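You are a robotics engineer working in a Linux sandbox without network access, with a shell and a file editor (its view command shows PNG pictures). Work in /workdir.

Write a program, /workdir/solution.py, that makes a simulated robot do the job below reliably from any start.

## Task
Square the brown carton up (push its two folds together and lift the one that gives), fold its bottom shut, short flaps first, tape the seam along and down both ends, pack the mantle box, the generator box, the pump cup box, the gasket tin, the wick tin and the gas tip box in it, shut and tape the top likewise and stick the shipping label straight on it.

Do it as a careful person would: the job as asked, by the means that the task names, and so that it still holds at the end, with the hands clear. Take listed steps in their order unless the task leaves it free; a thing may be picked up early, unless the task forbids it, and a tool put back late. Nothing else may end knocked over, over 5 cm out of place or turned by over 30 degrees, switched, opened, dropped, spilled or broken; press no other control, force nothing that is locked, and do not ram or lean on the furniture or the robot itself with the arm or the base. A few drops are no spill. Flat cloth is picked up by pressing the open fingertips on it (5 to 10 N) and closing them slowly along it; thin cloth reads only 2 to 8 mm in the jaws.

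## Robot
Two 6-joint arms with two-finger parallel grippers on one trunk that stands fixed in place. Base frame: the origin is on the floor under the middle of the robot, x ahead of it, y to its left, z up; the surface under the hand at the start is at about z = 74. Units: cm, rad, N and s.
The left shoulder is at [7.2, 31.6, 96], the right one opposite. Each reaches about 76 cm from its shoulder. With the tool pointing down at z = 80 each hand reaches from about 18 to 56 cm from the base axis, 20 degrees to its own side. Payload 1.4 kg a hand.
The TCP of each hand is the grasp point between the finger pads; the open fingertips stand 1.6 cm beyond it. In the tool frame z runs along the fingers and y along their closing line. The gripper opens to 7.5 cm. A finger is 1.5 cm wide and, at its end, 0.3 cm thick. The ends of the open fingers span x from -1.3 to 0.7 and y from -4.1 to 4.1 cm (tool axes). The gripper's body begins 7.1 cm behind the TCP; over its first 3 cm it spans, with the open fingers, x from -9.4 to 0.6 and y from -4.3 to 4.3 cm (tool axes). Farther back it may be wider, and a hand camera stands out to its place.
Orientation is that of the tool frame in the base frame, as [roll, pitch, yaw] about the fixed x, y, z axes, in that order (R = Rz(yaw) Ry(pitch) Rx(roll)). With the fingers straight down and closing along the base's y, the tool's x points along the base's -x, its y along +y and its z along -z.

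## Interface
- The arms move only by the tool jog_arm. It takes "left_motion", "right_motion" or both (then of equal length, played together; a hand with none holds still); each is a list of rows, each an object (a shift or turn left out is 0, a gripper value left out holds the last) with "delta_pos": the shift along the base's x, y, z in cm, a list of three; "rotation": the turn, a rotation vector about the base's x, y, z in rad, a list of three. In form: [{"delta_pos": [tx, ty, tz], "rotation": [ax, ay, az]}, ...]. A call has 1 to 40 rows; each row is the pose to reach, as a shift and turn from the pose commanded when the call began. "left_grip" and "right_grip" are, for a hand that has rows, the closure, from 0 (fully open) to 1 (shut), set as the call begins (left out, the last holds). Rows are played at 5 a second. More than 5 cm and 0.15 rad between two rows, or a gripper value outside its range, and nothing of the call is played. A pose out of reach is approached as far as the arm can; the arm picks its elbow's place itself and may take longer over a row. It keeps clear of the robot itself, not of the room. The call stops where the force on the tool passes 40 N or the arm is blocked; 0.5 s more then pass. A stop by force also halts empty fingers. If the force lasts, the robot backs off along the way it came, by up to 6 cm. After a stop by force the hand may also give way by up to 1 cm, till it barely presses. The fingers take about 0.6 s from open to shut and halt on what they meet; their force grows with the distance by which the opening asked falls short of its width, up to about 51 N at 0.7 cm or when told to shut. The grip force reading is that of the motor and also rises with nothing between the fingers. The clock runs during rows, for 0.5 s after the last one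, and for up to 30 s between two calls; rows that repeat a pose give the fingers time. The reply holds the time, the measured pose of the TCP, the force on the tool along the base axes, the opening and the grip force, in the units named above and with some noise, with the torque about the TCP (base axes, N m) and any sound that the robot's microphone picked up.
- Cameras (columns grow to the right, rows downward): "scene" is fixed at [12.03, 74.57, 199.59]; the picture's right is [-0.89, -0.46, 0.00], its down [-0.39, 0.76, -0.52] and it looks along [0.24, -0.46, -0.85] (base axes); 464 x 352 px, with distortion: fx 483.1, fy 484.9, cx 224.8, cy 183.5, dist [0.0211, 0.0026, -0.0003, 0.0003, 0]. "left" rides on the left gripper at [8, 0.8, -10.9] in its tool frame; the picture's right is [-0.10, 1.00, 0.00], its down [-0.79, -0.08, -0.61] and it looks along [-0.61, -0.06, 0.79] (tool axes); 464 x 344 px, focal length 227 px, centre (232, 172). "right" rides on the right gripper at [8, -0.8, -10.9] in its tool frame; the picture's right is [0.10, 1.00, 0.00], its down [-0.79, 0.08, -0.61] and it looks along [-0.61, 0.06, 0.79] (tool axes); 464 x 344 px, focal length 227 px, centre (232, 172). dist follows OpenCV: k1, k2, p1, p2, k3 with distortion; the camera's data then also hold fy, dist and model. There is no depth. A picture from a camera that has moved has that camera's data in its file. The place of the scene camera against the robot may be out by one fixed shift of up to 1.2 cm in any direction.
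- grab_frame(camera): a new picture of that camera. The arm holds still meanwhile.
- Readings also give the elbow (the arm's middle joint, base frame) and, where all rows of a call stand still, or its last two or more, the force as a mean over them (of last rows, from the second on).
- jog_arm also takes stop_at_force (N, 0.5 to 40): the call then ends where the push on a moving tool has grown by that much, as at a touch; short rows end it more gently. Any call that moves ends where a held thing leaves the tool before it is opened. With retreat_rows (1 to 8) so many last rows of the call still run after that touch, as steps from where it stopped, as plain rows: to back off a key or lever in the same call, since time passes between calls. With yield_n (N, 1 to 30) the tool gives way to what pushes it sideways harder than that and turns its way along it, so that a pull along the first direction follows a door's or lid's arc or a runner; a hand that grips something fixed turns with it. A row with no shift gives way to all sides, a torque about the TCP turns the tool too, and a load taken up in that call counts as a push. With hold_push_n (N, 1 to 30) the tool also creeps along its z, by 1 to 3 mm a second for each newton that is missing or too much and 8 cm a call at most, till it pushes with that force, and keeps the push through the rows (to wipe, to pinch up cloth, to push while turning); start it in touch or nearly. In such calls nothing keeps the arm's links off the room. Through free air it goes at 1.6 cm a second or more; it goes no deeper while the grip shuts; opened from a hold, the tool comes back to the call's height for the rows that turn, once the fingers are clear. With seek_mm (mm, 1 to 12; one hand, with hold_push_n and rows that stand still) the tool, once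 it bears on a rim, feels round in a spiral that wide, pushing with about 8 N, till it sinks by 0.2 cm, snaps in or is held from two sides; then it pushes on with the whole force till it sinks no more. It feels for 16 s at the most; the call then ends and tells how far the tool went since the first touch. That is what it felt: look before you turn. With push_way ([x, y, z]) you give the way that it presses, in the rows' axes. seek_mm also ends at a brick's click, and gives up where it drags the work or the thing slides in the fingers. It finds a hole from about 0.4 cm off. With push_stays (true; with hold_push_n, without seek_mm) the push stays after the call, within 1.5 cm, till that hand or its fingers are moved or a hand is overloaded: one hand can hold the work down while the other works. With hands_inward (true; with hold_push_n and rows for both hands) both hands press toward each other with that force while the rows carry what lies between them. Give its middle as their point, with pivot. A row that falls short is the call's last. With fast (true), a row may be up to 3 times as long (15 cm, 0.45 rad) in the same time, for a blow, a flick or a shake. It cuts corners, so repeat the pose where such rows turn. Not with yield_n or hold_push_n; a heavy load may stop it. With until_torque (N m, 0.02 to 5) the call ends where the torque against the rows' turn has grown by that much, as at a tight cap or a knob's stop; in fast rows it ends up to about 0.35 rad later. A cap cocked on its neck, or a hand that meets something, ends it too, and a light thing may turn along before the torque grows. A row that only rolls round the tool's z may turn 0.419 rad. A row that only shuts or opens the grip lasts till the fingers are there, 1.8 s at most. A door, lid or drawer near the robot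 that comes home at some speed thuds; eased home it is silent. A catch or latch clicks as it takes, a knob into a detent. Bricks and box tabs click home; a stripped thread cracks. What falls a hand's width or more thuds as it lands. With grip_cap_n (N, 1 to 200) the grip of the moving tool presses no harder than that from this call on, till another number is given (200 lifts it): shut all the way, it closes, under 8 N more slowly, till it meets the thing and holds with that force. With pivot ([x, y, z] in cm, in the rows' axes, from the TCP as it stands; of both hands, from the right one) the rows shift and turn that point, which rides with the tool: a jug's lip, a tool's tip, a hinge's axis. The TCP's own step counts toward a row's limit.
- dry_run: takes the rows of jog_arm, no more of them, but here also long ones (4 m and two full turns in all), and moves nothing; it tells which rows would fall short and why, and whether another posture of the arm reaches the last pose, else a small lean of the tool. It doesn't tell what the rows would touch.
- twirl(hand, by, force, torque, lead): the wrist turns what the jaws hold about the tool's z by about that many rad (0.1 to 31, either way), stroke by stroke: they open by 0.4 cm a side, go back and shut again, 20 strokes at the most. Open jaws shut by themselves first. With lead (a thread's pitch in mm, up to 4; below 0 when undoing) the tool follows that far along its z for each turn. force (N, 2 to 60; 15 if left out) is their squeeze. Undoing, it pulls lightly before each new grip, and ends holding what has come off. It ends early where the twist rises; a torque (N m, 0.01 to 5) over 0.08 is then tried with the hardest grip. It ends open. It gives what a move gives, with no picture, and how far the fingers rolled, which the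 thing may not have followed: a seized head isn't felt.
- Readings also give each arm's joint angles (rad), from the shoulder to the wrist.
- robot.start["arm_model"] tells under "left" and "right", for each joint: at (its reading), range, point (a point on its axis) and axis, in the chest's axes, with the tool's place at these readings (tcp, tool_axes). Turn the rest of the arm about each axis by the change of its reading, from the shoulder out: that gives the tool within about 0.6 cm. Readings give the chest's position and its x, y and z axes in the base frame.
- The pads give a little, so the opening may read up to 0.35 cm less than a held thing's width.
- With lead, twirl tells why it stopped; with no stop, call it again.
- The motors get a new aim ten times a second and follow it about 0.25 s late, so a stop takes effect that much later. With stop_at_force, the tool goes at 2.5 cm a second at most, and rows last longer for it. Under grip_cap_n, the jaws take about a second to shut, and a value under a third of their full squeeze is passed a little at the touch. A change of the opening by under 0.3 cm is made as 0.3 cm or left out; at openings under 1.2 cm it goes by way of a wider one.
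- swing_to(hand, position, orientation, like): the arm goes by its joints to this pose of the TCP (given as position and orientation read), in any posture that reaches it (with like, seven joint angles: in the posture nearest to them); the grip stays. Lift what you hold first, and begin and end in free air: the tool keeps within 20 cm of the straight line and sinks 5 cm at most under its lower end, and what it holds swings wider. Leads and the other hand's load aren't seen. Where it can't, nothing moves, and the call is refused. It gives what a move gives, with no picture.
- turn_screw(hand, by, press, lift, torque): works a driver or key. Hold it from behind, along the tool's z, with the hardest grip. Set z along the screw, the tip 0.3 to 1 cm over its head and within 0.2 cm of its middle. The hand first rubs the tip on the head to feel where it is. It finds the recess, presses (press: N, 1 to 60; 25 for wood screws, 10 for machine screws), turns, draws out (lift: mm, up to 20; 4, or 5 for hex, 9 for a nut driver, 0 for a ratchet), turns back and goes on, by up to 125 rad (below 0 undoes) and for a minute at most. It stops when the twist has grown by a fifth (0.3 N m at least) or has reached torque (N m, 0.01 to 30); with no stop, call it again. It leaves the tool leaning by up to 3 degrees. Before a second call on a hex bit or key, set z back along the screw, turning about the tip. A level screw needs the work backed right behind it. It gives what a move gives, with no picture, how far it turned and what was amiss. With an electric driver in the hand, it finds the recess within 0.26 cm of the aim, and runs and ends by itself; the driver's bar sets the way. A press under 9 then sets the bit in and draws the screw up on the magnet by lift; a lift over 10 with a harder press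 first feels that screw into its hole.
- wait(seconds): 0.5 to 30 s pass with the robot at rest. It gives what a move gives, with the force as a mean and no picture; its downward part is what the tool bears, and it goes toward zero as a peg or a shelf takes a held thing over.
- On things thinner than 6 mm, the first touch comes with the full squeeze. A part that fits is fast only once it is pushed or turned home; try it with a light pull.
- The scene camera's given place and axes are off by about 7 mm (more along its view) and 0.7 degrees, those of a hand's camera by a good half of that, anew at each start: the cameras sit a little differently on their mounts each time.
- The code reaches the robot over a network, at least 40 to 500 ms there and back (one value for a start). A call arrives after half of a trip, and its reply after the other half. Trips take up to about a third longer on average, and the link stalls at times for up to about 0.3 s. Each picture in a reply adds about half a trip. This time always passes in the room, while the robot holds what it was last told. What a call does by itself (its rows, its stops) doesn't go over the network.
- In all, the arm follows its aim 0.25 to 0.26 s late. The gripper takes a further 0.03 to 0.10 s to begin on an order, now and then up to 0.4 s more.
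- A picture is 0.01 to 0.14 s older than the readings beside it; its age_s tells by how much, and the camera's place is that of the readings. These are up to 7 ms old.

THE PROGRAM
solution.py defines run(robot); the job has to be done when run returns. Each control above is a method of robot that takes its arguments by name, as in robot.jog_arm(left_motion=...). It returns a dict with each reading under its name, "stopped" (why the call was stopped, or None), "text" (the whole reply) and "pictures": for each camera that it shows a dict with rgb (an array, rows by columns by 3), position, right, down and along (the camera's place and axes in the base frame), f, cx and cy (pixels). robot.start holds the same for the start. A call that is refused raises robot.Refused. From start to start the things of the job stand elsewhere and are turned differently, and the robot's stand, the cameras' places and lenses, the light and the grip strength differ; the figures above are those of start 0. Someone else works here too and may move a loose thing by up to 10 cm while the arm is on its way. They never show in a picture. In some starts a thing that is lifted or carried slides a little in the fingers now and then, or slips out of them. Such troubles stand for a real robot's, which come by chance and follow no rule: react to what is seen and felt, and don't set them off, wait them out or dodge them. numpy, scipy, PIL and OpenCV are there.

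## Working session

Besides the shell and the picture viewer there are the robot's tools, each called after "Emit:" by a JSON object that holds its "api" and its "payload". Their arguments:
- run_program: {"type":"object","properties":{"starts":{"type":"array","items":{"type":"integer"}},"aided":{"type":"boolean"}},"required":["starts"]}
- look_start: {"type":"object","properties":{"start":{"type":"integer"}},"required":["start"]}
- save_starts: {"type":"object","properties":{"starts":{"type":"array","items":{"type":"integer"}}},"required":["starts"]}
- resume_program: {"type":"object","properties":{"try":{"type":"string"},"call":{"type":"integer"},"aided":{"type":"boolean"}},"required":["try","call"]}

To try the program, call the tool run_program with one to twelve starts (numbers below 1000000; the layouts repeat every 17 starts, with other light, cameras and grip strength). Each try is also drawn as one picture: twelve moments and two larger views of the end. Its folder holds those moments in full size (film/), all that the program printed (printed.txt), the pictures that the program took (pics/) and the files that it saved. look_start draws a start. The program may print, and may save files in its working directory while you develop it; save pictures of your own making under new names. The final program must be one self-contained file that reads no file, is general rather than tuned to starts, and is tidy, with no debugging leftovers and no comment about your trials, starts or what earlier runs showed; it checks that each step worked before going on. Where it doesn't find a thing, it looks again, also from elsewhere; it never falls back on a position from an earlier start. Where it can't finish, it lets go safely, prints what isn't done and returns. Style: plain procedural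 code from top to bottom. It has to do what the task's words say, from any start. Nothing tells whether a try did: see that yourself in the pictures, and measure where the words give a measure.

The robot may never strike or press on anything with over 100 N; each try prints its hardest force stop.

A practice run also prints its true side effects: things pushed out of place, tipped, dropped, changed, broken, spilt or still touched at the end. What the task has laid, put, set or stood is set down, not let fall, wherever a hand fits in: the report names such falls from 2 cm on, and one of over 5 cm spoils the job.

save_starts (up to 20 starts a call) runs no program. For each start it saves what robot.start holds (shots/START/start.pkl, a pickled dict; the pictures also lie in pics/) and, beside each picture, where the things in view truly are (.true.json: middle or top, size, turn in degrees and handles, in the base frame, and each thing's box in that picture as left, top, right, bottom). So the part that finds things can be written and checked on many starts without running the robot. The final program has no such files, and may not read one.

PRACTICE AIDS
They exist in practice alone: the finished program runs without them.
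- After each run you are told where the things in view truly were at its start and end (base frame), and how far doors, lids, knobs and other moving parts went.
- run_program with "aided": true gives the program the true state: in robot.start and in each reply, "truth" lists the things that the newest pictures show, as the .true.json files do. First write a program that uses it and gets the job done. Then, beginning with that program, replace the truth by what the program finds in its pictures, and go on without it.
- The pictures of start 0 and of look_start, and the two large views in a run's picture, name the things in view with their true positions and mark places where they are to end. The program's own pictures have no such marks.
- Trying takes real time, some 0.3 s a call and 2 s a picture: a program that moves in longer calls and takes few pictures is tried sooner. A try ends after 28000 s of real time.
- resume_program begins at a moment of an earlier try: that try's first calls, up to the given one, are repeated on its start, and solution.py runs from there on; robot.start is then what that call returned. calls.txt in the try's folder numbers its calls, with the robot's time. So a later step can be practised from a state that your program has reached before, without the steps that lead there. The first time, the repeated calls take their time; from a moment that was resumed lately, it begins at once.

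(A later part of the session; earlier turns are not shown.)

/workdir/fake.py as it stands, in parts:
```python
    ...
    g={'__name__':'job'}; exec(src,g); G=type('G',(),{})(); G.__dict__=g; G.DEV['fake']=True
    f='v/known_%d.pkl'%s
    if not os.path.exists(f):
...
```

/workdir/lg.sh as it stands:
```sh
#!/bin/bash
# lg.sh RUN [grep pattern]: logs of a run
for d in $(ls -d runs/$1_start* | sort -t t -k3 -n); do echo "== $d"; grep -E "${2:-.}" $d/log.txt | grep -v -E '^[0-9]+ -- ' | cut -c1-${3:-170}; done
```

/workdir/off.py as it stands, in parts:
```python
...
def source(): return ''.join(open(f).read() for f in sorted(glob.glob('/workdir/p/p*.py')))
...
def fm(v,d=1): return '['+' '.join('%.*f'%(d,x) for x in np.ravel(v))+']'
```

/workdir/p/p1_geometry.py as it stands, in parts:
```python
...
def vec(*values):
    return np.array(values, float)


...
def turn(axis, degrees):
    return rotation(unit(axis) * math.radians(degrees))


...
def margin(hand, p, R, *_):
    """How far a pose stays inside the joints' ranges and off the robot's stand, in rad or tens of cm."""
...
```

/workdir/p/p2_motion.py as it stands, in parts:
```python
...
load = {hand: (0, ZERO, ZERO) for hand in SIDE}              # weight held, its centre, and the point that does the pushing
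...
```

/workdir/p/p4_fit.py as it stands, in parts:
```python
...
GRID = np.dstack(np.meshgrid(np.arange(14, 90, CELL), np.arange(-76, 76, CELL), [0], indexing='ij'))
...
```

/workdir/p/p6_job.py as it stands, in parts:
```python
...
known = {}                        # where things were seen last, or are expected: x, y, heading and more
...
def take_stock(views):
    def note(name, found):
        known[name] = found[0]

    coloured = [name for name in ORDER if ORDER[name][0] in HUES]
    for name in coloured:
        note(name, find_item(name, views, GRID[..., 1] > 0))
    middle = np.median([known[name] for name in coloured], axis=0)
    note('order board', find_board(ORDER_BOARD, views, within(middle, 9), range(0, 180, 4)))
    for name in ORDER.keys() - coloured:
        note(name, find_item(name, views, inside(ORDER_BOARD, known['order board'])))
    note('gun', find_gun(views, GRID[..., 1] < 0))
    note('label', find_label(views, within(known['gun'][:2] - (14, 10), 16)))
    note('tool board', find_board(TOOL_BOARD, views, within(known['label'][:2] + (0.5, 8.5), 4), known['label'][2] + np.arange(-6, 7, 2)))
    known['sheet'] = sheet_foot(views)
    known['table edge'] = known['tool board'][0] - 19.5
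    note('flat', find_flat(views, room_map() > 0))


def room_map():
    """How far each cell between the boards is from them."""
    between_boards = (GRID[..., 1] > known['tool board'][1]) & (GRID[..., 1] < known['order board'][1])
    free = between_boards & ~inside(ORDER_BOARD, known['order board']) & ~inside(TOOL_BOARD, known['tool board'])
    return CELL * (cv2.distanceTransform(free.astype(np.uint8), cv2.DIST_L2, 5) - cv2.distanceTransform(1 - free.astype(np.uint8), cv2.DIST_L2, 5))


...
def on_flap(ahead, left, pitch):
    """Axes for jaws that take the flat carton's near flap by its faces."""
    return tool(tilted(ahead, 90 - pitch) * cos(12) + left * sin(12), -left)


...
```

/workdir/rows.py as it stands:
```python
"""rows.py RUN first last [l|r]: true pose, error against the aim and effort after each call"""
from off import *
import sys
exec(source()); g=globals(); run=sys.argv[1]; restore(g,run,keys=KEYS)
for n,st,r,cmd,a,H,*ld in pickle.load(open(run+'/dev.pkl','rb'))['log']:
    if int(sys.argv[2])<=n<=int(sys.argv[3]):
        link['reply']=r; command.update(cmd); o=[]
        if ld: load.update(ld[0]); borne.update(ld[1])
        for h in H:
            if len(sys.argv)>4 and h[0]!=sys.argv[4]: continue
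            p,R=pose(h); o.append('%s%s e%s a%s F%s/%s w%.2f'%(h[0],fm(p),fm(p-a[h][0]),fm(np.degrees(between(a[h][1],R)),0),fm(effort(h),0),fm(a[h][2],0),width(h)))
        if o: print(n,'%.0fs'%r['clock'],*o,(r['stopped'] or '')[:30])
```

Emit:
{"api": "run_program", "payload": {"starts": [1,12,27], "aided": true}}

```text
start 1: the program ran to its end; ended at 161 s after 80 calls; force stops 0; side effects: none; picture: runs/118_start1/film.png
truly, at the start (base frame, cm): brown carton middle [51.4, 10.1, 74.2], turned -88.0 degrees; mantle box middle [43.4, 39.2, 76.7], turned 67.0 degrees; brown carton inside top [46.9, 9.9, 81.8], turned -88.0 degrees; generator box middle [63.7, 32.1, 76.4], turned 68.0 degrees; pump cup box middle [47.1, 49.1, 76.6], turned 72.0 degrees; gasket tin middle [53.0, 35.1, 76.4], turned 67.0 degrees; wick tin middle [56.9, 45.4, 76.8], turned 72.0 degrees; gas tip box middle [67.6, 42.4, 76.5], turned 72.0 degrees; shipping label middle [54.4, -39.9, 82.7], turned -89.0 degrees; brown carton back bottom flap middle [43.0, -5.2, 75.1], turned to 0.0 degrees (shut 90.0, open 0.0); brown carton front bottom flap middle [42.5, 9.8, 74.2], turned to 0.0 degrees (shut 90.0, open 0.0); brown carton left bottom flap middle [42.8, 13.3, 74.8], turned to 0.0 degrees (shut 90.0, open 0.0); brown carton back wall middle [51.9, -4.9, 75.1], turned to 178.0 degrees (shut 90.0, open 0.0); brown carton left wall middle [51.3, 13.6, 74.8], turned to 2.0 degrees (shut 90.0, open 0.0); brown carton back top flap middle [60.7, -4.7, 75.1], turned to 0.0 degrees (shut 90.0, open 0.0); red tape gun middle [53.5, -24.4, 78.1], turned 1.0 degrees
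truly, at the end (base frame, cm): brown carton middle [52.2, -1.7, 86.6], turned -179.0 degrees; mantle box middle [43.4, 39.2, 76.7], turned 67.0 degrees; brown carton inside top [52.3, -8.9, 91.7], turned -179.0 degrees; generator box middle [63.7, 32.1, 76.4], turned 68.0 degrees; pump cup box middle [47.1, 49.1, 76.6], turned 72.0 degrees; gasket tin middle [53.0, 35.1, 76.4], turned 67.0 degrees; wick tin middle [56.9, 45.4, 76.8], turned 72.0 degrees; gas tip box middle [67.6, 42.4, 76.5], turned 72.0 degrees; shipping label middle [54.4, -39.9, 82.7], turned -89.0 degrees; brown carton right bottom flap middle [38.4, -8.3, 95.7], turned to 0.0 degrees (shut 90.0, open 0.0); brown carton back bottom flap middle [46.9, -15.6, 96.7], turned to -4.1 degrees (shut 90.0, open 0.0); brown carton right wall middle [38.4, -9.0, 87.2], turned to 68.0 degrees (shut 90.0, open 0.0); brown carton back wall middle [46.9, -16.0, 87.8], turned to 112.0 degrees (shut 90.0, open 0.0); brown carton front bottom flap middle [52.2, -0.9, 95.5], turned to 0.0 degrees (shut 90.0, open 0.0); brown carton left bottom flap middle [60.7, -8.0, 95.7], turned to 0.0 degrees (shut 90.0, open 0.0); brown carton right top flap middle [38.5, -9.8, 78.7], turned to 1.4 degrees (shut 90.0, open 0.0)
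truly, parts that move: brown carton back bottom flap turns from 90 (shut) to 0 (open) degrees: 0 at the start, -10.7 to 0 on the way, -4.1 at the end; brown carton front bottom flap turns from 90 (shut) to 0 (open) degrees: 0 at the start, 0 to 0.1 on the way, 0 at the end; brown carton left bottom flap turns from 90 (shut) to 0 (open) degrees: 0 at the start, 0 to 0 on the way, 0 at the end; brown carton back wall turns from 90 (shut) to 0 (open) degrees: 178 at the start, 45 to 178 on the way, 112 at the end; brown carton left wall turns from 90 (shut) to 0 (open) degrees: 2 at the start, 2 to 135 on the way, 68 at the end; brown carton back top flap turns from 90 (shut) to 0 (open) degrees: 0 at the start, 0 to 0 on the way, 0 at the end; brown carton left top flap turns from 90 (shut) to 0 (open) degrees: 0 at the start, -1.4 to 0 on the way, -1.3 at the end; brown carton front top flap turns from 90 (shut) to 0 (open) degrees: 0 at the start, 0 to 3.9 on the way, 1.3 at the end
DONE 80 159.7

start 12: the program ran to its end; ended at 201 s after 96 calls; force stops 0; side effects: none; picture: runs/118_start12/film.png
truly, at the start (base frame, cm): brown carton middle [48.1, 15.7, 74.2], turned -61.0 degrees; mantle box middle [52.2, 62.1, 76.7], turned -33.0 degrees; brown carton inside top [44.3, 13.5, 81.8], turned -61.0 degrees; generator box middle [41.5, 43.4, 76.4], turned -33.0 degrees; pump cup box middle [61.2, 56.7, 76.6], turned -29.0 degrees; gasket tin middle [46.3, 53.3, 76.4], turned -33.0 degrees; wick tin middle [55.8, 47.7, 76.8], turned -29.0 degrees; gas tip box middle [51.0, 37.7, 76.5], turned -28.0 degrees; shipping label middle [50.8, -36.5, 82.7], turned -86.0 degrees; brown carton left bottom flap middle [39.0, 14.6, 74.8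], turned to 0.0 degrees (shut 90.0, open 0.0); brown carton front bottom flap middle [40.4, 11.3, 74.2], turned to 0.0 degrees (shut 90.0, open 0.0); brown carton back bottom flap middle [47.7, -1.8, 75.1], turned to 0.0 degrees (shut 90.0, open 0.0); brown carton left wall middle [46.4, 18.7, 74.8], turned to 2.0 degrees (shut 90.0, open 0.0); brown carton back wall middle [55.5, 2.6, 75.1], turned to 178.0 degrees (shut 90.0, open 0.0); brown carton left top flap middle [53.8, 22.9, 74.8], turned to 0.0 degrees (shut 90.0, open 0.0); red tape gun middle [49.1, -21.1, 78.1], turned 4.0 degrees
truly, at the end (base frame, cm): brown carton middle [56.0, 6.6, 74.2], turned 171.0 degrees; mantle box middle [52.2, 62.1, 76.7], turned -33.0 degrees; generator box middle [41.5, 43.4, 76.4], turned -33.0 degrees; pump cup box middle [61.2, 56.7, 76.6], turned -29.0 degrees; gasket tin middle [46.3, 53.3, 76.4], turned -33.0 degrees; wick tin middle [55.8, 47.7, 76.8], turned -29.0 degrees; gas tip box middle [51.0, 37.7, 76.5], turned -28.0 degrees; shipping label middle [50.8, -36.5, 82.7], turned -86.0 degrees; brown carton back wall middle [49.6, 7.6, 88.1], turned to 115.4 degrees (shut 90.0, open 0.0); brown carton back top flap middle [48.3, -1.2, 88.1], turned to -0.7 degrees (shut 90.0, open 0.0); brown carton back bottom flap middle [50.9, 16.0, 89.7], turned to -24.5 degrees (shut 90.0, open 0.0); brown carton right wall middle [41.7, 8.7, 81.1], turned to 64.6 degrees (shut 90.0, open 0.0); brown carton right top flap middle [40.6, 0.3, 81.1], turned to 1.1 degrees (shut 90.0, open 0.0); brown carton right bottom flap middle [43.1, 17.1, 81.1], turned to 1.1 degrees (shut 90.0, open 0.0); red tape gun middle [49.1, -21.1, 78.1], turned 4.0 degrees; brown carton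 left top flap middle [62.6, -3.0, 81.3], turned to -1.0 degrees (shut 90.0, open 0.0)
truly, parts that move: brown carton left bottom flap turns from 90 (shut) to 0 (open) degrees: 0 at the start, 0 to 0 on the way, -0 at the end; brown carton front bottom flap turns from 90 (shut) to 0 (open) degrees: 0 at the start, 0 to 0.2 on the way, 0 at the end; brown carton back bottom flap turns from 90 (shut) to 0 (open) degrees: 0 at the start, -47.4 to 0 on the way, -24.5 at the end; brown carton left wall turns from 90 (shut) to 0 (open) degrees: 2 at the start, 2 to 135 on the way, 45.7 at the end; brown carton back wall turns from 90 (shut) to 0 (open) degrees: 178 at the start, 45 to 178 on the way, 115.4 at the end; brown carton left top flap turns from 90 (shut) to 0 (open) degrees: 0 at the start, -1.6 to 0 on the way, -1 at the end; brown carton front top flap turns from 90 (shut) to 0 (open) degrees: 0 at the start, 0 to 3.8 on the way, 1.3 at the end; brown carton back top flap turns from 90 (shut) to 0 (open) degrees: 0 at the start, -9.7 to 0 on the way, -0.7 at the end
DONE 96 200.3

start 27: the program ran to its end; ended at 226 s after 116 calls; force stops 0; side effects: none; picture: runs/118_start27/film.png
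truly, at the start (base frame, cm): brown carton middle [45.4, -5.9, 74.2], turned -86.0 degrees; mantle box middle [56.6, 14.4, 76.7], turned -172.0 degrees; brown carton inside top [40.9, -6.2, 81.8], turned -86.0 degrees; generator box middle [52.2, 35.5, 76.4], turned -171.0 degrees; pump cup box middle [46.3, 12.5, 76.6], turned -167.0 degrees; gasket tin middle [55.2, 24.8, 76.4], turned -172.0 degrees; wick tin middle [44.4, 22.8, 76.8], turned -167.0 degrees; gas tip box middle [41.4, 33.5, 76.5], turned -167.0 degrees; shipping label middle [52.7, -56.0, 82.7], turned -89.0 degrees; brown carton front bottom flap middle [36.5, -6.5, 74.2], turned to 0.0 degrees (shut 90.0, open 0.0); copper reserve cap middle [42.5, 56.2, 76.1], turned -90.0 degrees; brown carton back bottom flap middle [37.5, -21.5, 75.1], turned to 0.0 degrees (shut 90.0, open 0.0); brown carton left bottom flap middle [36.7, -3.0, 74.8], turned to 0.0 degrees (shut 90.0, open 0.0); winged air valve middle [42.5, 63.3, 76.2], turned -90.0 degrees; brown carton left wall middle [45.2, -2.4, 74.8], turned to 2.0 degrees (shut 90.0, open 0.0); brown carton back wall middle [46.4, -20.9, 75.1], turned to 178.0 degrees (shut 90.0, open 0.0)
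truly, at the end (base frame, cm): brown carton middle [44.6, 2.5, 86.6], turned -179.0 degrees; mantle box middle [56.5, 14.5, 76.7], turned -172.0 degrees; brown carton inside top [44.7, -5.2, 91.1], turned -179.0 degrees; generator box middle [52.2, 35.5, 76.4], turned -172.0 degrees; pump cup box middle [45.6, 19.1, 76.6], turned -139.0 degrees; gasket tin middle [55.2, 24.9, 76.4], turned -172.0 degrees; wick tin middle [44.1, 23.2, 76.8], turned -168.0 degrees; gas tip box middle [41.4, 33.6, 76.5], turned -167.0 degrees; shipping label middle [52.7, -56.0, 82.7], turned -89.0 degrees; brown carton front bottom flap middle [44.6, 2.5, 95.5], turned to -0.1 degrees (shut 90.0, open 0.0); brown carton right bottom flap middle [33.9, -5.3, 95.1], turned to -1.3 degrees (shut 90.0, open 0.0); brown carton back bottom flap middle [45.7, -13.2, 95.5], turned to -6.0 degrees (shut 90.0, open 0.0); brown carton right wall middle [34.0, -5.3, 86.6], turned to 93.3 degrees (shut 90.0, open 0.0); brown carton left bottom flap middle [56.3, -5.0, 95.1], turned to 0.0 degrees (shut 90.0, open 0.0); brown carton back wall middle [45.7, -12.8, 86.6], turned to 86.7 degrees (shut 90.0, open 0.0); brown carton left wall middle [56.3, -5.0, 86.6], turned to 93.3 degrees (shut 90.0, open 0.0)
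truly, parts that move: brown carton front bottom flap turns from 90 (shut) to 0 (open) degrees: 0 at the start, -0.1 to 0.8 on the way, -0.1 at the end; brown carton back bottom flap turns from 90 (shut) to 0 (open) degrees: 0 at the start, -10.9 to 0 on the way, -6 at the end; brown carton left bottom flap turns from 90 (shut) to 0 (open) degrees: 0 at the start, 0 to 0 on the way, 0 at the end; brown carton left wall turns from 90 (shut) to 0 (open) degrees: 2 at the start, 2 to 135 on the way, 93.3 at the end; brown carton back wall turns from 90 (shut) to 0 (open) degrees: 178 at the start, 45 to 178 on the way, 86.7 at the end; brown carton back top flap turns from 90 (shut) to 0 (open) degrees: 0 at the start, -2 to 0 on the way, -1.3 at the end; brown carton front top flap turns from 90 (shut) to 0 (open) degrees: 0 at the start, 0 to 4.3 on the way, 1.2 at the end; brown carton left top flap turns from 90 (shut) to 0 (open) degrees: 0 at the start, -1.6 to 0 on the way, -1.3 at the end
DONE 116 225.7
```

```bash
cd /workdir && ./lg.sh 118
```

```text
== runs/118_start1
39 flat [51.1 2.4 1.7] 0.40 true [51.6 2.6 2.0]
48 peek hook_flap [51.9 17.8] [-86 -88 -1 0 0 -11] z77.7 w0.25
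54 peek 15 [nan nan] [nan -84 -1 0 0 -7] znan w0.25
56 peek 30 [nan nan] [nan -78 -1 0 0 -5] znan w0.25
58 peek 50 [47.8 11.9] [-88 -52 -1 0 0 -4] z76.5 w0.25
60 peek 65 [44.5 4.7] [-84 -19 -1 0 0 -1] z75.8 w0.27
62 peek 80 [nan nan] [nan -0 -1 0 0 -9] znan w0.27
64 peek 100 [nan nan] [nan 17 -1 0 0 -8] znan w0.28
66 peek 134 [nan nan] [nan 45 -1 0 0 -10] znan w0.27
68 peek square_up [45.9 -6.2] [-84 10 2 0 0 -9] z74.2 w0.25
71 peek stand_up [49.4 -8.3] [2 -22 1 0 0 -7] z86.7 w0.27
76 !  right hand out of reach, approached as far as the arm can: row 1 (row 1: the arm can't take that pose from this posture; short by 0.0 cm and 0.052 rad
80 carton [49.6 -8.3] [0 -21 -3 -0 -4 -5] 0.07 true [49.5 -8.9] [1 -22 0 0 0 -4] z86.6
80 DONE
== runs/118_start12
39 flat [51.2 9.1 29.3] 0.44 true [51.8 9.1 29.0]
47 flat [51.7 8.2 6.1] 0.43 true [52.1 8.5 6.0]
55 flat [51.7 8.1 2.5] 0.44 true [52.1 8.4 2.0]
64 peek hook_flap [51.5 23.7] [-83 -88 nan -0 0 -12] z77.5 w0.25
70 peek 15 [nan nan] [nan -82 -1 -0 0 -8] znan w0.25
72 peek 30 [nan nan] [nan -76 -1 -0 0 -6] znan w0.25
74 peek 50 [nan nan] [nan -48 -1 -0 0 -6] znan w0.25
76 peek 65 [nan nan] [nan -11 -1 -0 0 -10] znan w0.28
78 peek 80 [nan nan] [nan -6 nan -0 0 -9] znan w0.28
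80 peek 100 [nan nan] [nan 17 nan -0 0 -8] znan w0.28
82 peek 134 [nan nan] [nan 45 -1 -0 0 -10] znan w0.28
84 peek square_up [47.0 -3.1] [-82 11 2 -0 0 -9] z74.2 w0.25
87 peek stand_up [52.8 -8.6] [-1 -44 1 -0 0 -46] z86.2 w0.25
96 carton [41.7 -4.3] [-3 7 -1 -3 0 -6] 0.05 true [51.7 0.3] [-9 -25 1 nan nan -24] z74.2
96 DONE
== runs/118_start27
39 flat [45.4 -13.7 4.1] 0.45 true [45.9 -13.4 4.0]
47 flat [49.5 -13.4 0.2] 0.43 true [50.1 -13.0 0.0]
50 ! stopped in row 15 (left hand): the arm was blocked; the commanded pose is now the measured one 
59 flat [54.6 -12.2 10.1] 0.36 true [55.2 -11.9 10.0]
67 flat [52.6 -12.9 2.9] 0.42 true [53.1 -12.5 3.0]
75 flat [52.3 -12.8 3.1] 0.43 true [52.9 -12.4 3.0]
84 peek hook_flap [52.7 2.6] [-84 -88 -1 0 0 -10] z77.9 w0.26
90 peek 15 [nan nan] [nan -79 -1 0 0 -10] znan w0.26
92 peek 30 [nan nan] [nan -75 -1 0 0 -10] znan w0.26
94 peek 50 [48.4 0.1] [-85 -48 -1 0 0 -8] z75.8 w0.26
96 peek 65 [46.2 -4.4] [-82 -17 -1 0 0 -4] z75.4 w0.26
98 peek 80 [nan nan] [nan -4 nan 0 0 -8] znan w0.26
100 peek 100 [nan nan] [nan 17 nan 0 0 -9] znan w0.29
102 peek 134 [nan nan] [nan 45 -1 0 0 -11] znan w0.29
104 peek square_up [nan nan] [nan 16 -1 0 0 -9] znan w0.26
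107 peek stand_up [47.5 -5.5] [0 -15 -1 0 0 -7] z87.2 w0.26
116 carton [45.1 -5.2] [2 4 -0 -1 -1 -7] 0.24 true [45.2 -5.1] [1 3 -1 0 -0 -6] z86.6
116 DONE
```

```bash
cd /workdir && cat > t.py <<'E'
from off import *
exec(source())
def held(pitch, yaw): return turn(Z, -yaw) @ turn(Y, pitch) @ on_flap(X, Y, 0)
for tilt in (0,5,10,15):
  for pit in (90,96):
    o=[]
    for z in (98,100,102,104,106,108):
        xs=[x for x in np.arange(25,60,.5) if margin('right',vec(x,-14,z),turn(Y,-tilt)@held(pit,90))>.02]
        o.append('%d:%s'%(z,(min(xs),max(xs)) if xs else None))
    print(tilt,pit,*o)
print(held(90,90))
for pit in (30,45,60,75,90):
    print(pit,*['%d:%s'%(z,(lambda xs:xs and (float(min(xs)),float(max(xs))))([x for x in np.arange(25,60,.5) if margin('right',vec(x,-10,z),held(pit,0))>.02])) for z in (98,102,104,106,108,110)])
E
python3 t.py | sed 's/np.float64//g'; python3 rows.py runs/118_start1 65 78;python3 rows.py runs/118_start12 83 90; python3 rows.py runs/118_start27 47 56
```

```text
0 90 98:((25.0), (49.0)) 100:((25.0), (47.0)) 102:((25.0), (44.5)) 104:((25.0), (41.0)) 106:((25.0), (35.5)) 108:None
0 96 98:((25.0), (50.5)) 100:((25.0), (48.5)) 102:((25.0), (46.5)) 104:((25.0), (43.5)) 106:((25.0), (40.0)) 108:((25.0), (32.5))
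5 90 98:((25.0), (52.0)) 100:((25.0), (50.5)) 102:((25.0), (48.5)) 104:((25.0), (46.0)) 106:((25.0), (42.5)) 108:((25.5), (36.5))
5 96 98:((25.0), (53.0)) 100:((25.0), (51.5)) 102:((25.0), (50.0)) 104:((25.0), (47.5)) 106:((25.0), (45.0)) 108:((25.0), (41.0))
10 90 98:((25.0), (54.5)) 100:((25.0), (53.0)) 102:((25.0), (51.5)) 104:((25.0), (49.5)) 106:((25.0), (47.0)) 108:((25.0), (43.5))
10 96 98:((25.0), (55.5)) 100:((25.0), (54.0)) 102:((25.0), (52.5)) 104:((25.0), (51.0)) 106:((25.0), (48.5)) 108:((25.0), (46.0))
15 90 98:((25.0), (57.0)) 100:((25.0), (55.5)) 102:((25.0), (54.0)) 104:((25.0), (52.5)) 106:((25.0), (50.5)) 108:((25.0), (48.0))
15 96 98:((25.0), (57.5)) 100:((25.0), (56.5)) 102:((25.0), (55.0)) 104:((25.0), (53.5)) 106:((25.0), (52.0)) 108:((25.0), (49.5))
[[-0.98 -0.    0.21]
 [-0.    1.    0.  ]
 [-0.21  0.   -0.98]]
30 98:(25.0, 59.5) 102:(25.0, 59.5) 104:(25.0, 59.5) 106:(25.0, 59.5) 108:(25.0, 59.5) 110:(25.0, 59.5)
45 98:(25.0, 59.5) 102:(25.0, 59.5) 104:(25.0, 59.5) 106:(25.0, 59.5) 108:(25.0, 59.5) 110:(25.0, 59.5)
60 98:(25.0, 59.5) 102:(25.0, 59.5) 104:(25.0, 58.0) 106:(25.0, 56.5) 108:(25.0, 54.5) 110:(25.0, 52.5)
75 98:(25.0, 54.5) 102:(25.0, 51.5) 104:(25.0, 49.5) 106:(25.0, 47.0) 108:(25.0, 43.0) 110:(25.0, 38.0)
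90 98:(25.0, 45.5) 102:(25.0, 39.5) 104:(25.0, 35.0) 106:(25.0, 27.0) 108:[] 110:[]
65 125s l[49.1 28.3 89.3] e[0.0 0.1 -0.3] a[0 1 0] F[-0 0 1]/[0 0 0] w0.00 r[40.2 7.2 86.8] e[-0.2 -0.9 -0.3] a[-2 -1 -2] F[1 1 -8]/[0 0 -7] w0.27 
67 128s r[40.8 -2.4 90.9] e[0.0 -0.2 -0.2] a[-1 -0 0] F[0 0 -0]/[0 0 0] w0.25 
69 137s r[44.6 -15.2 101.8] e[-1.1 -1.6 1.1] a[-4 1 1] F[2 4 -5]/[0 0 0] w0.25 
70 139s r[47.3 -15.3 100.8] e[-0.9 -1.7 2.1] a[-3 -0 1] F[4 3 -9]/[0 0 0] w0.27 
72 144s l[40.3 1.8 104.7] e[0.0 -0.1 -0.1] a[-0 0 -0] F[0 0 -0]/[0 0 0] w0.00 
73 146s l[42.2 -1.6 100.4] e[0.7 1.0 2.7] a[-0 -3 1] F[1 -3 -8]/[0 0 0] w0.00 
74 150s l[31.7 -2.7 97.6] e[-0.0 0.0 -0.1] a[1 0 -0] F[0 -1 -1]/[0 0 0] w0.00 
75 153s l[38.3 -2.1 97.7] e[-0.0 0.1 -0.0] a[0 -0 0] F[-1 0 1]/[0 0 0] w0.00 
76 154s r[47.6 -15.7 100.7] e[-0.6 -2.1 2.0] a[-4 -1 2] F[3 4 -9]/[0 0 0] w2.16 
77 156s l[37.8 2.0 104.6] e[0.1 -0.0 -0.2] a[0 -0 0] F[-1 0 2]/[0 0 0] w0.00 r[46.8 -15.4 103.6] e[0.7 1.7 -3.0] a[0 0 -0] F[-9 -6 16]/[0 0 0] w2.16 
78 160s l[36.2 6.0 112.2] e[0.0 -0.2 0.0] a[-0 -0 -0] F[-0 1 1]/[0 0 0] w7.50 r[37.3 -14.0 109.6] e[1.0 1.7 -2.5] a[0 -0 -1] F[-9 -8 20]/[0 0 0] w7.50 
83 167s r[41.8 0.9 90.7] e[0.0 -0.1 -0.3] a[-1 0 0] F[0 0 1]/[0 0 0] w0.25 
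85 176s r[44.5 -11.2 102.4] e[1.5 0.2 1.7] a[1 -5 0] F[-1 1 -4]/[0 0 0] w0.28 
86 179s r[44.6 -10.2 101.6] e[-0.9 1.2 2.9] a[4 -1 1] F[4 -0 -10]/[0 0 0] w0.25 
88 184s l[37.6 6.9 105.0] e[-0.1 -0.1 0.2] a[-0 -0 0] F[-0 0 0]/[0 0 0] w0.00 
89 186s l[38.5 2.7 97.7] e[-0.3 0.2 -0.1] a[0 0 -0] F[1 -0 -1]/[0 0 0] w0.00 
90 190s l[28.9 2.5 97.7] e[-0.2 0.1 -0.1] a[0 0 0] F[0 -0 0]/[0 0 0] w0.00 
48 85s l[51.1 -0.9 85.0] e[-0.1 0.1 -0.0] a[0 0 -0] F[0 -0 1]/[0 0 0] w0.00 r[37.6 -20.4 87.2] e[0.1 0.1 0.0] a[1 0 0] F[-5 -0 4]/[0 0 0] w7.50 
49 88s l[51.2 -13.0 78.2] e[-0.1 -0.0 0.1] a[-0 -0 -0] F[-0 0 -0]/[0 0 0] w0.00 r[36.1 -20.7 80.2] e[-0.4 -0.2 -0.5] a[-0 1 0] F[-1 0 2]/[0 0 0] w7.50 
50 92s l[51.6 -13.9 77.5] e[0.4 -0.9 1.7] a[-3 -1 -1] F[2 -1 -15]/[0 0 -12] w0.00 r[36.7 -20.6 78.5] e[0.1 -0.0 1.2] a[0 -2 -1] F[4 0 -3]/[0 0 0] w7.48 stopped in row 15 (left hand):
51 94s r[39.6 -20.5 78.4] e[0.1 0.0 -0.0] a[0 -0 -0] F[1 0 -1]/[0 0 0] w7.50 
52 97s r[43.2 -20.6 79.8] e[0.6 -0.1 0.5] a[-0 -1 -0] F[2 0 1]/[4 0 1] w7.50 
53 98s r[43.3 -20.6 78.9] e[0.1 -0.1 -0.2] a[-0 0 -0] F[0 0 -0]/[0 0 0] w7.50 
54 101s l[51.0 -0.4 83.7] e[-0.2 0.6 -1.3] a[2 1 1] F[-1 1 3]/[0 0 0] w0.00 
55 103s r[42.4 -20.5 82.7] e[-0.1 0.0 -0.2] a[1 0 0] F[-3 -0 2]/[0 0 0] w0.00 
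56 109s r[36.6 -20.6 87.5] e[0.1 -0.0 0.3] a[0 -0 0] F[0 -0 -0]/[0 0 0] w7.50 
```

View /workdir/runs/118_start27/film.png

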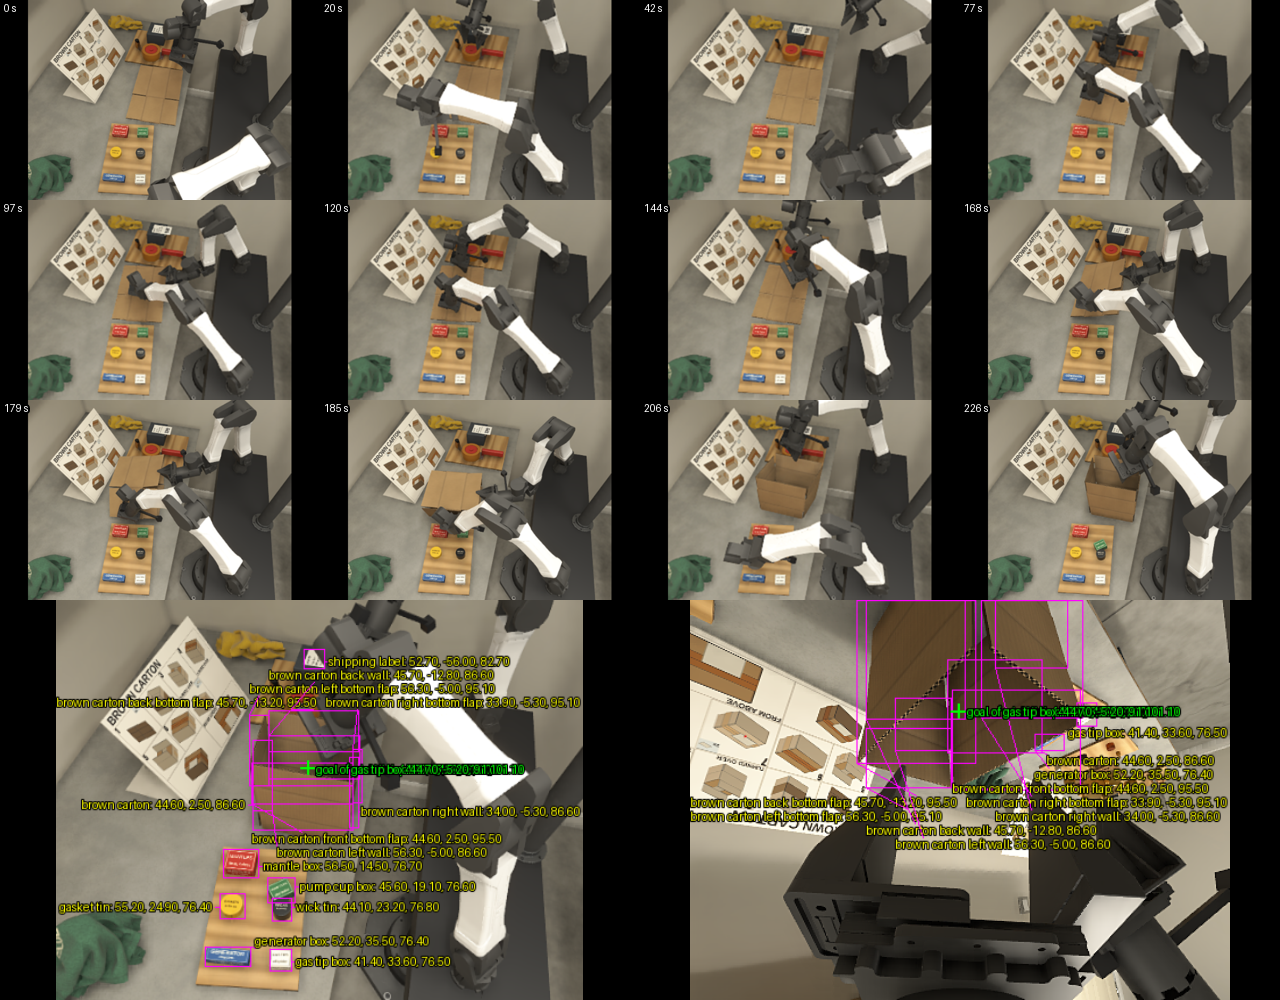

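```bash
cd /workdir && cat > t.py <<'E'
from off import *
exec(source())
for s in range(17):
    known.update(pickle.load(open('v/known_%d.pkl'%s,'rb'))); M=room_map()
    def span(x0,x1):
        ok=(M[(GRID[:,0,0]>x0)&(GRID[:,0,0]<x1)]>0).all(0); y=GRID[0,ok,1]; return '%.0f..%.0f'%(y.min(),y.max())
    print(s,'edge %.0f sheet %.0f'%(known['table edge'],known['sheet']),'y',span(30,56),'gun',fm(known['gun'],0),'label',fm(known['label'][:3],0),'flat',fm(known['flat'],0),'order',fm(known['order board'],0))
for n,st,r,*_ in pickle.load(open('runs/118_start1/dev.pkl','rb'))['log']:
    if n==76: print(r['text'])
E
python3 t.py; cat lib2.py | head -120
```

```text
0 edge 29 sheet 72 y -16..23 gun [62 -30 -0] label [48 -40 -0] flat [40 2 1] order [52 40 177]
1 edge 35 sheet 80 y -16..28 gun [68 -29 1] label [54 -40 1] flat [51 2 2] order [55 40 69]
2 edge 32 sheet 74 y -28..18 gun [65 -40 0] label [51 -51 -0] flat [47 -7 1] order [53 35 170]
3 edge 20 sheet 66 y -29..20 gun [53 -42 1] label [39 -53 1] flat [38 -3 -15] order [41 36 72]
4 edge 24 sheet 66 y -17..28 gun [57 -31 0] label [43 -41 1] flat [40 3 -13] order [38 47 20]
5 edge 21 sheet 66 y -34..12 gun [53 -48 -1] label [40 -58 -0] flat [33 -9 -12] order [40 29 125]
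6 edge 25 sheet 67 y -22..24 gun [58 -35 2] label [44 -46 3] flat [43 -0 -2] order [45 36 82]
7 edge 29 sheet 70 y -26..16 gun [61 -39 2] label [48 -50 2] flat [47 -9 104] order [46 35 37]
8 edge 22 sheet 65 y -22..26 gun [55 -36 -0] label [41 -46 0] flat [37 -3 0] order [40 41 71]
9 edge 28 sheet 68 y -26..13 gun [61 -39 0] label [48 -50 0] flat [40 -8 -3] order [45 32 30]
10 edge 33 sheet 74 y -32..6 gun [66 -45 1] label [53 -56 0] flat [45 -14 4] order [49 24 10]
11 edge 28 sheet 70 y -18..24 gun [61 -30 1] label [47 -41 2] flat [39 4 -0] order [46 43 22]
12 edge 31 sheet 74 y -12..31 gun [64 -25 5] label [51 -36 5] flat [51 9 29] order [51 50 149]
13 edge 31 sheet 75 y -26..18 gun [64 -38 4] label [51 -50 4] flat [49 -5 -7] order [53 37 21]
14 edge 30 sheet 75 y -19..23 gun [63 -33 -2] label [49 -43 -1] flat [44 3 -5] order [48 42 159]
15 edge 32 sheet 74 y -17..28 gun [65 -30 0] label [51 -41 1] flat [47 2 1] order [46 44 -0]
16 edge 22 sheet 65 y -27..14 gun [55 -41 -1] label [41 -51 -1] flat [40 -8 -1] order [45 26 86]
clock: 154.5
left_position: [38.83, -1.7, 97.3]
left_orientation: [3.04, 0.399, 1.567]
left_contact_force: [-4.3, 3.8, -2.8]
left_mean force: [-4.45, 3.19, -2.26]
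left_wrist_torque: [-0.03, -0.07, 0.1]
left_gripper_width: 0.0
left_gripper_force: 40.4
left_joint angles: [0.756, 0.517, 0.0, 1.204, 1.066, 1.356, -0.759]
left_elbow: [17.0, 19.71, 118.9]
right_position: [47.39, -15.52, 100.47]
right_orientation: [3.109, 0.344, -3.107]
right_contact_force: [1.9, 0.4, 2.1]
right_mean force: [2.49, 0.74, 1.58]
right_wrist_torque: [-0.09, 0.02, 0.03]
right_gripper_width: 2.16
right_gripper_force: 0.1
right_joint angles: [0.335, 0.527, 0.0, 1.054, 1.222, 1.639, 0.283]
right_elbow: [20.4, -25.02, 118.81]
right hand out of reach, approached as far as the arm can: row 1 (row 1: the arm can't take that pose from this posture; short by 0.0 cm and 0.052 rad)
right joints allow a turn about the tool's z of: [1.745, -2.443]
chest position: [0.01, 0.0, 95.99]
chest axes: [[1.0, 0.0, 0.0], [0.0, 1.0, 0.0], [0.0, 0.0, 1.0]]
def see(cam='scene'):
    if not FAKE: snap(cam); carton()
def frame(guess):
    if FAKE: return guess
    see(); o=S.truth['brown carton']; f=-turn(Z,o['yaw'])@X; w=np.cross(Z,f)
    return np.array(o['centre'])-7.67*w,f,w
def moment(a,width): return .11*width*(a-max(0,.62*(a-10)))
def jointwise(h,*L,n=8):
    """waypoints through the poses L, evenly spaced in the joints"""
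    qs=[ik(h,*w[:2])[0] for w in (S.aim[h],)+L]
    return [fk(h,a+(b-a)*k/n)[:2] for a,b in zip(qs,qs[1:]) for k in range(1,n+1)]
LOC={'':(0,7.67,0),' back wall':(0,-7.67,0),' left wall':(11.15,0,0),' right wall':(-11.15,0,0),' front bottom flap':(0,3.85,5.1),' back bottom flap':(0,-3.85,5.1),' left bottom flap':(7.4,0,4.55),' right bottom flap':(-7.4,0,4.6),' inside':None}
def bx(guess=None):
    if FAKE: return guess
    snap('scene'); A=[(v,S.truth['brown carton'+k]['centre']) for k,v in LOC.items() if v and 'brown carton'+k in S.truth]
    if len(A)<3:
        if 'brown carton' in S.truth and S.truth['brown carton']['centre'][2]<80:
            o=S.truth['brown carton']; M=turn(Z,o['yaw']); print('   B1',o['centre'],o['yaw']); return np.array(o['centre'])-7.67*M[:,1],M
        print('   B ?',len(A)); return guess
    a,b=np.array(A,float).transpose(1,0,2); r=Rot.align_vectors(b-b.mean(0),a-a.mean(0))[0]; C=b.mean(0)-r.apply(a.mean(0))
    print('   B',S.n,len(A),fm(C),'rot',fm(np.degrees(r.as_rotvec()),0)); return C,r.as_matrix()
```

```bash
cd /workdir && grep -h -o -r "out of reach.*" runs/*/printed.txt runs/*/log.txt | sed -E 's/[0-9]+\.[0-9]+/#/g' | cut -c1-260 | awk '{k=$0; gsub(/[0-9]+/,"N",k); if(!(k in s)){s[k]=1; print}}' | head -20; cat lib1.py | sed -n 1,200p | grep -n -A14 -E "def (ongun|gunpose|gun|trim|touch)\b"; grep -n -A10 -E "def (ongun|gunpose|gun|trim|touch)\b" lib0.py
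```

```text
out of reach, approached as far as the arm can: row 3 (row 3: joint 4 at its end (1 is at the shoulder); short by # cm and # rad)
out of reach, approached as far as the arm can: row 2 (row 2: the arm is stretched; short by # cm and # rad) | right joints allow a turn about the tool's z of: [#, #]
out of reach, approached as far as the arm can: row 3 (row 3: the arm can't take that pose from this posture; short by # cm and # rad) | right joints allow a turn about the tool's z of: [#, #]
out of reach, approached as far as the arm can: row 1 (row 1: the arm can't take that pose from this posture; short by # cm and # rad) | right joints allow a turn about the tool's z of: [#, -#]
out of reach, approached as far as the arm can: row 14 (row 14: the arm would meet the robot's body; short by # cm and # rad)
out of reach, approached as far as the arm can: row 3 (row 3: the arm would meet the other arm; short by # cm and # rad)
out of reach, approached as far as the arm can: row 27 (row 27: the arm can't take that pose from this posture; short by # cm and # rad)
out of reach, approached as far as the arm can: row 1 (row 1: the arm would meet the other arm; short by # cm and # rad) | right hand out of reach, approached as far as the arm can: row 1 (row 1: the arm would meet the other arm; short by # cm and # rad)
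out of reach' in S.r['text']: raise RuntimeError('reach')
out of reach, approached as far as the arm can: row 1 (row 1: the arm can't take that pose from this posture; short by # cm and # rad
68:def trim(h, tol=0.12, n=2):
69-    for i in range(n):
70-        p, R = pose(h)
71-        if np.linalg.norm(p - S.aim[h][0]) < tol: break
72-        e = ik(h, *S.aim[h][:2])[0] - ik(h, p, R)[0]
73-        q = ik(h, *S.cmd[h])[0] - ik(h, p, R)[0]
74-        new = np.where(np.abs(e) > .002, np.sign(e) * BAND, S.off[h])
75-        S.bias[h] += np.where(new * S.off[h] > 0, e, 0); S.off[h] = new
76-        go(h, *S.aim[h], tag='fix')
77-def swing(h, p, R):
78-    q, m, _ = ik(h, np.asarray(p, float), R)
79-    if m < 0: print('  IK! swing', q)
80-    S.r = S.robot.swing_to(hand=h, position=[float(v) for v in p], orientation=[float(v) for v in Rot.from_matrix(R).as_euler('xyz')], like=[float(v) for v in np.insert(q, 2, 0)]); S.n += 1
81-    resync(h); S.cmd[h] = (np.asarray(p, float), R); S.aim[h] = S.cmd[h] + (np.zeros(3),); report('swing', [h])
82-def snap(c):
--
98:def touch(h, p, R, down=1.0):
99-    """p: where the TCP should meet the surface; returns the height at which it does"""
100-    go(h, p - down * Z, R, step=.35, tag='#', hold=1)
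101-    return pose(h)[0][2]
102-def back(cam='scene'):
103-    """frame of the back wall: origin at flat-coordinates (0,0) on its inner face, columns u,n,m"""
104-    if FAKE: return np.zeros(3),np.eye(3)
105-    snap(cam); carton()
106-    o=S.truth['brown carton back wall']; n=-unit(o['axis']); d=np.array(o['pivot'])-o['centre']; d-=n*(d@n)
107-    u=turn(n,-.9)@unit(d); m=np.cross(u,n)
108-    return np.array(o['pivot'])-26*u, np.array([u,n,m]).T
109-def save(name, cam):
110-    c = snap(cam); cv2.imwrite(name + '.png', c['rgb'][:, :, ::-1]); return c
111-def look(h, at, frm, up):
112-    """tool pose that puts the camera of hand h at frm, looking at at; up: rough direction of the tool's x"""
--
115:def gun():
116-    o = S.truth['red tape gun']; f = turn(Z, o['yaw']) @ X; t = np.cross(Z, f)
117-    return np.array(o['centre']) + 14.15 * f - 5.05 * t, f, t
118:def ongun(roller, f, t, sig=30, a=19.5):
119-    s = np.cross(f, t); g = math.radians(sig)
120-    return roller - a * f + 2.8 * t, tool(f * math.sin(g) - s * math.cos(g), -f * math.cos(g) - s * math.sin(g))
121:def gunpose(roller, d, lam):
122-    l = math.radians(lam)
123-    return roller, -Z * math.cos(l) - d * math.sin(l), -d * math.cos(l) + Z * math.sin(l)
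124-def box(cam='scene',guess=None):
125-    """centre and axes u,n,m of the squared carton"""
126-    if FAKE: return guess or (vec(45,-5,86.7),np.array([X,-Z,Y]).T)
127-    snap(cam); carton()
128-    o=S.truth['brown carton back wall']; n=-unit(o['axis']); d=np.array(o['pivot'])-o['centre']; d-=n*(d@n)
129-    u=turn(n,-.9)@unit(d); m=np.cross(u,n); t=math.radians(180-o['now'])
130-    return np.array(o['centre'])-7.5*(u*math.cos(t)+m*math.sin(t))-.18*m, np.array([u,n,m]).T
131-def margin(h,L): return min(ik(h,np.asarray(w[0],float),w[1])[1] for w in L)
132-def both(L,**kw):
133-    return path({h:[f(h) for f in L] for h in SIDE},**kw)
134-def effort(h):
135-    """force that the hand exerts, from the joints' deflection"""
```

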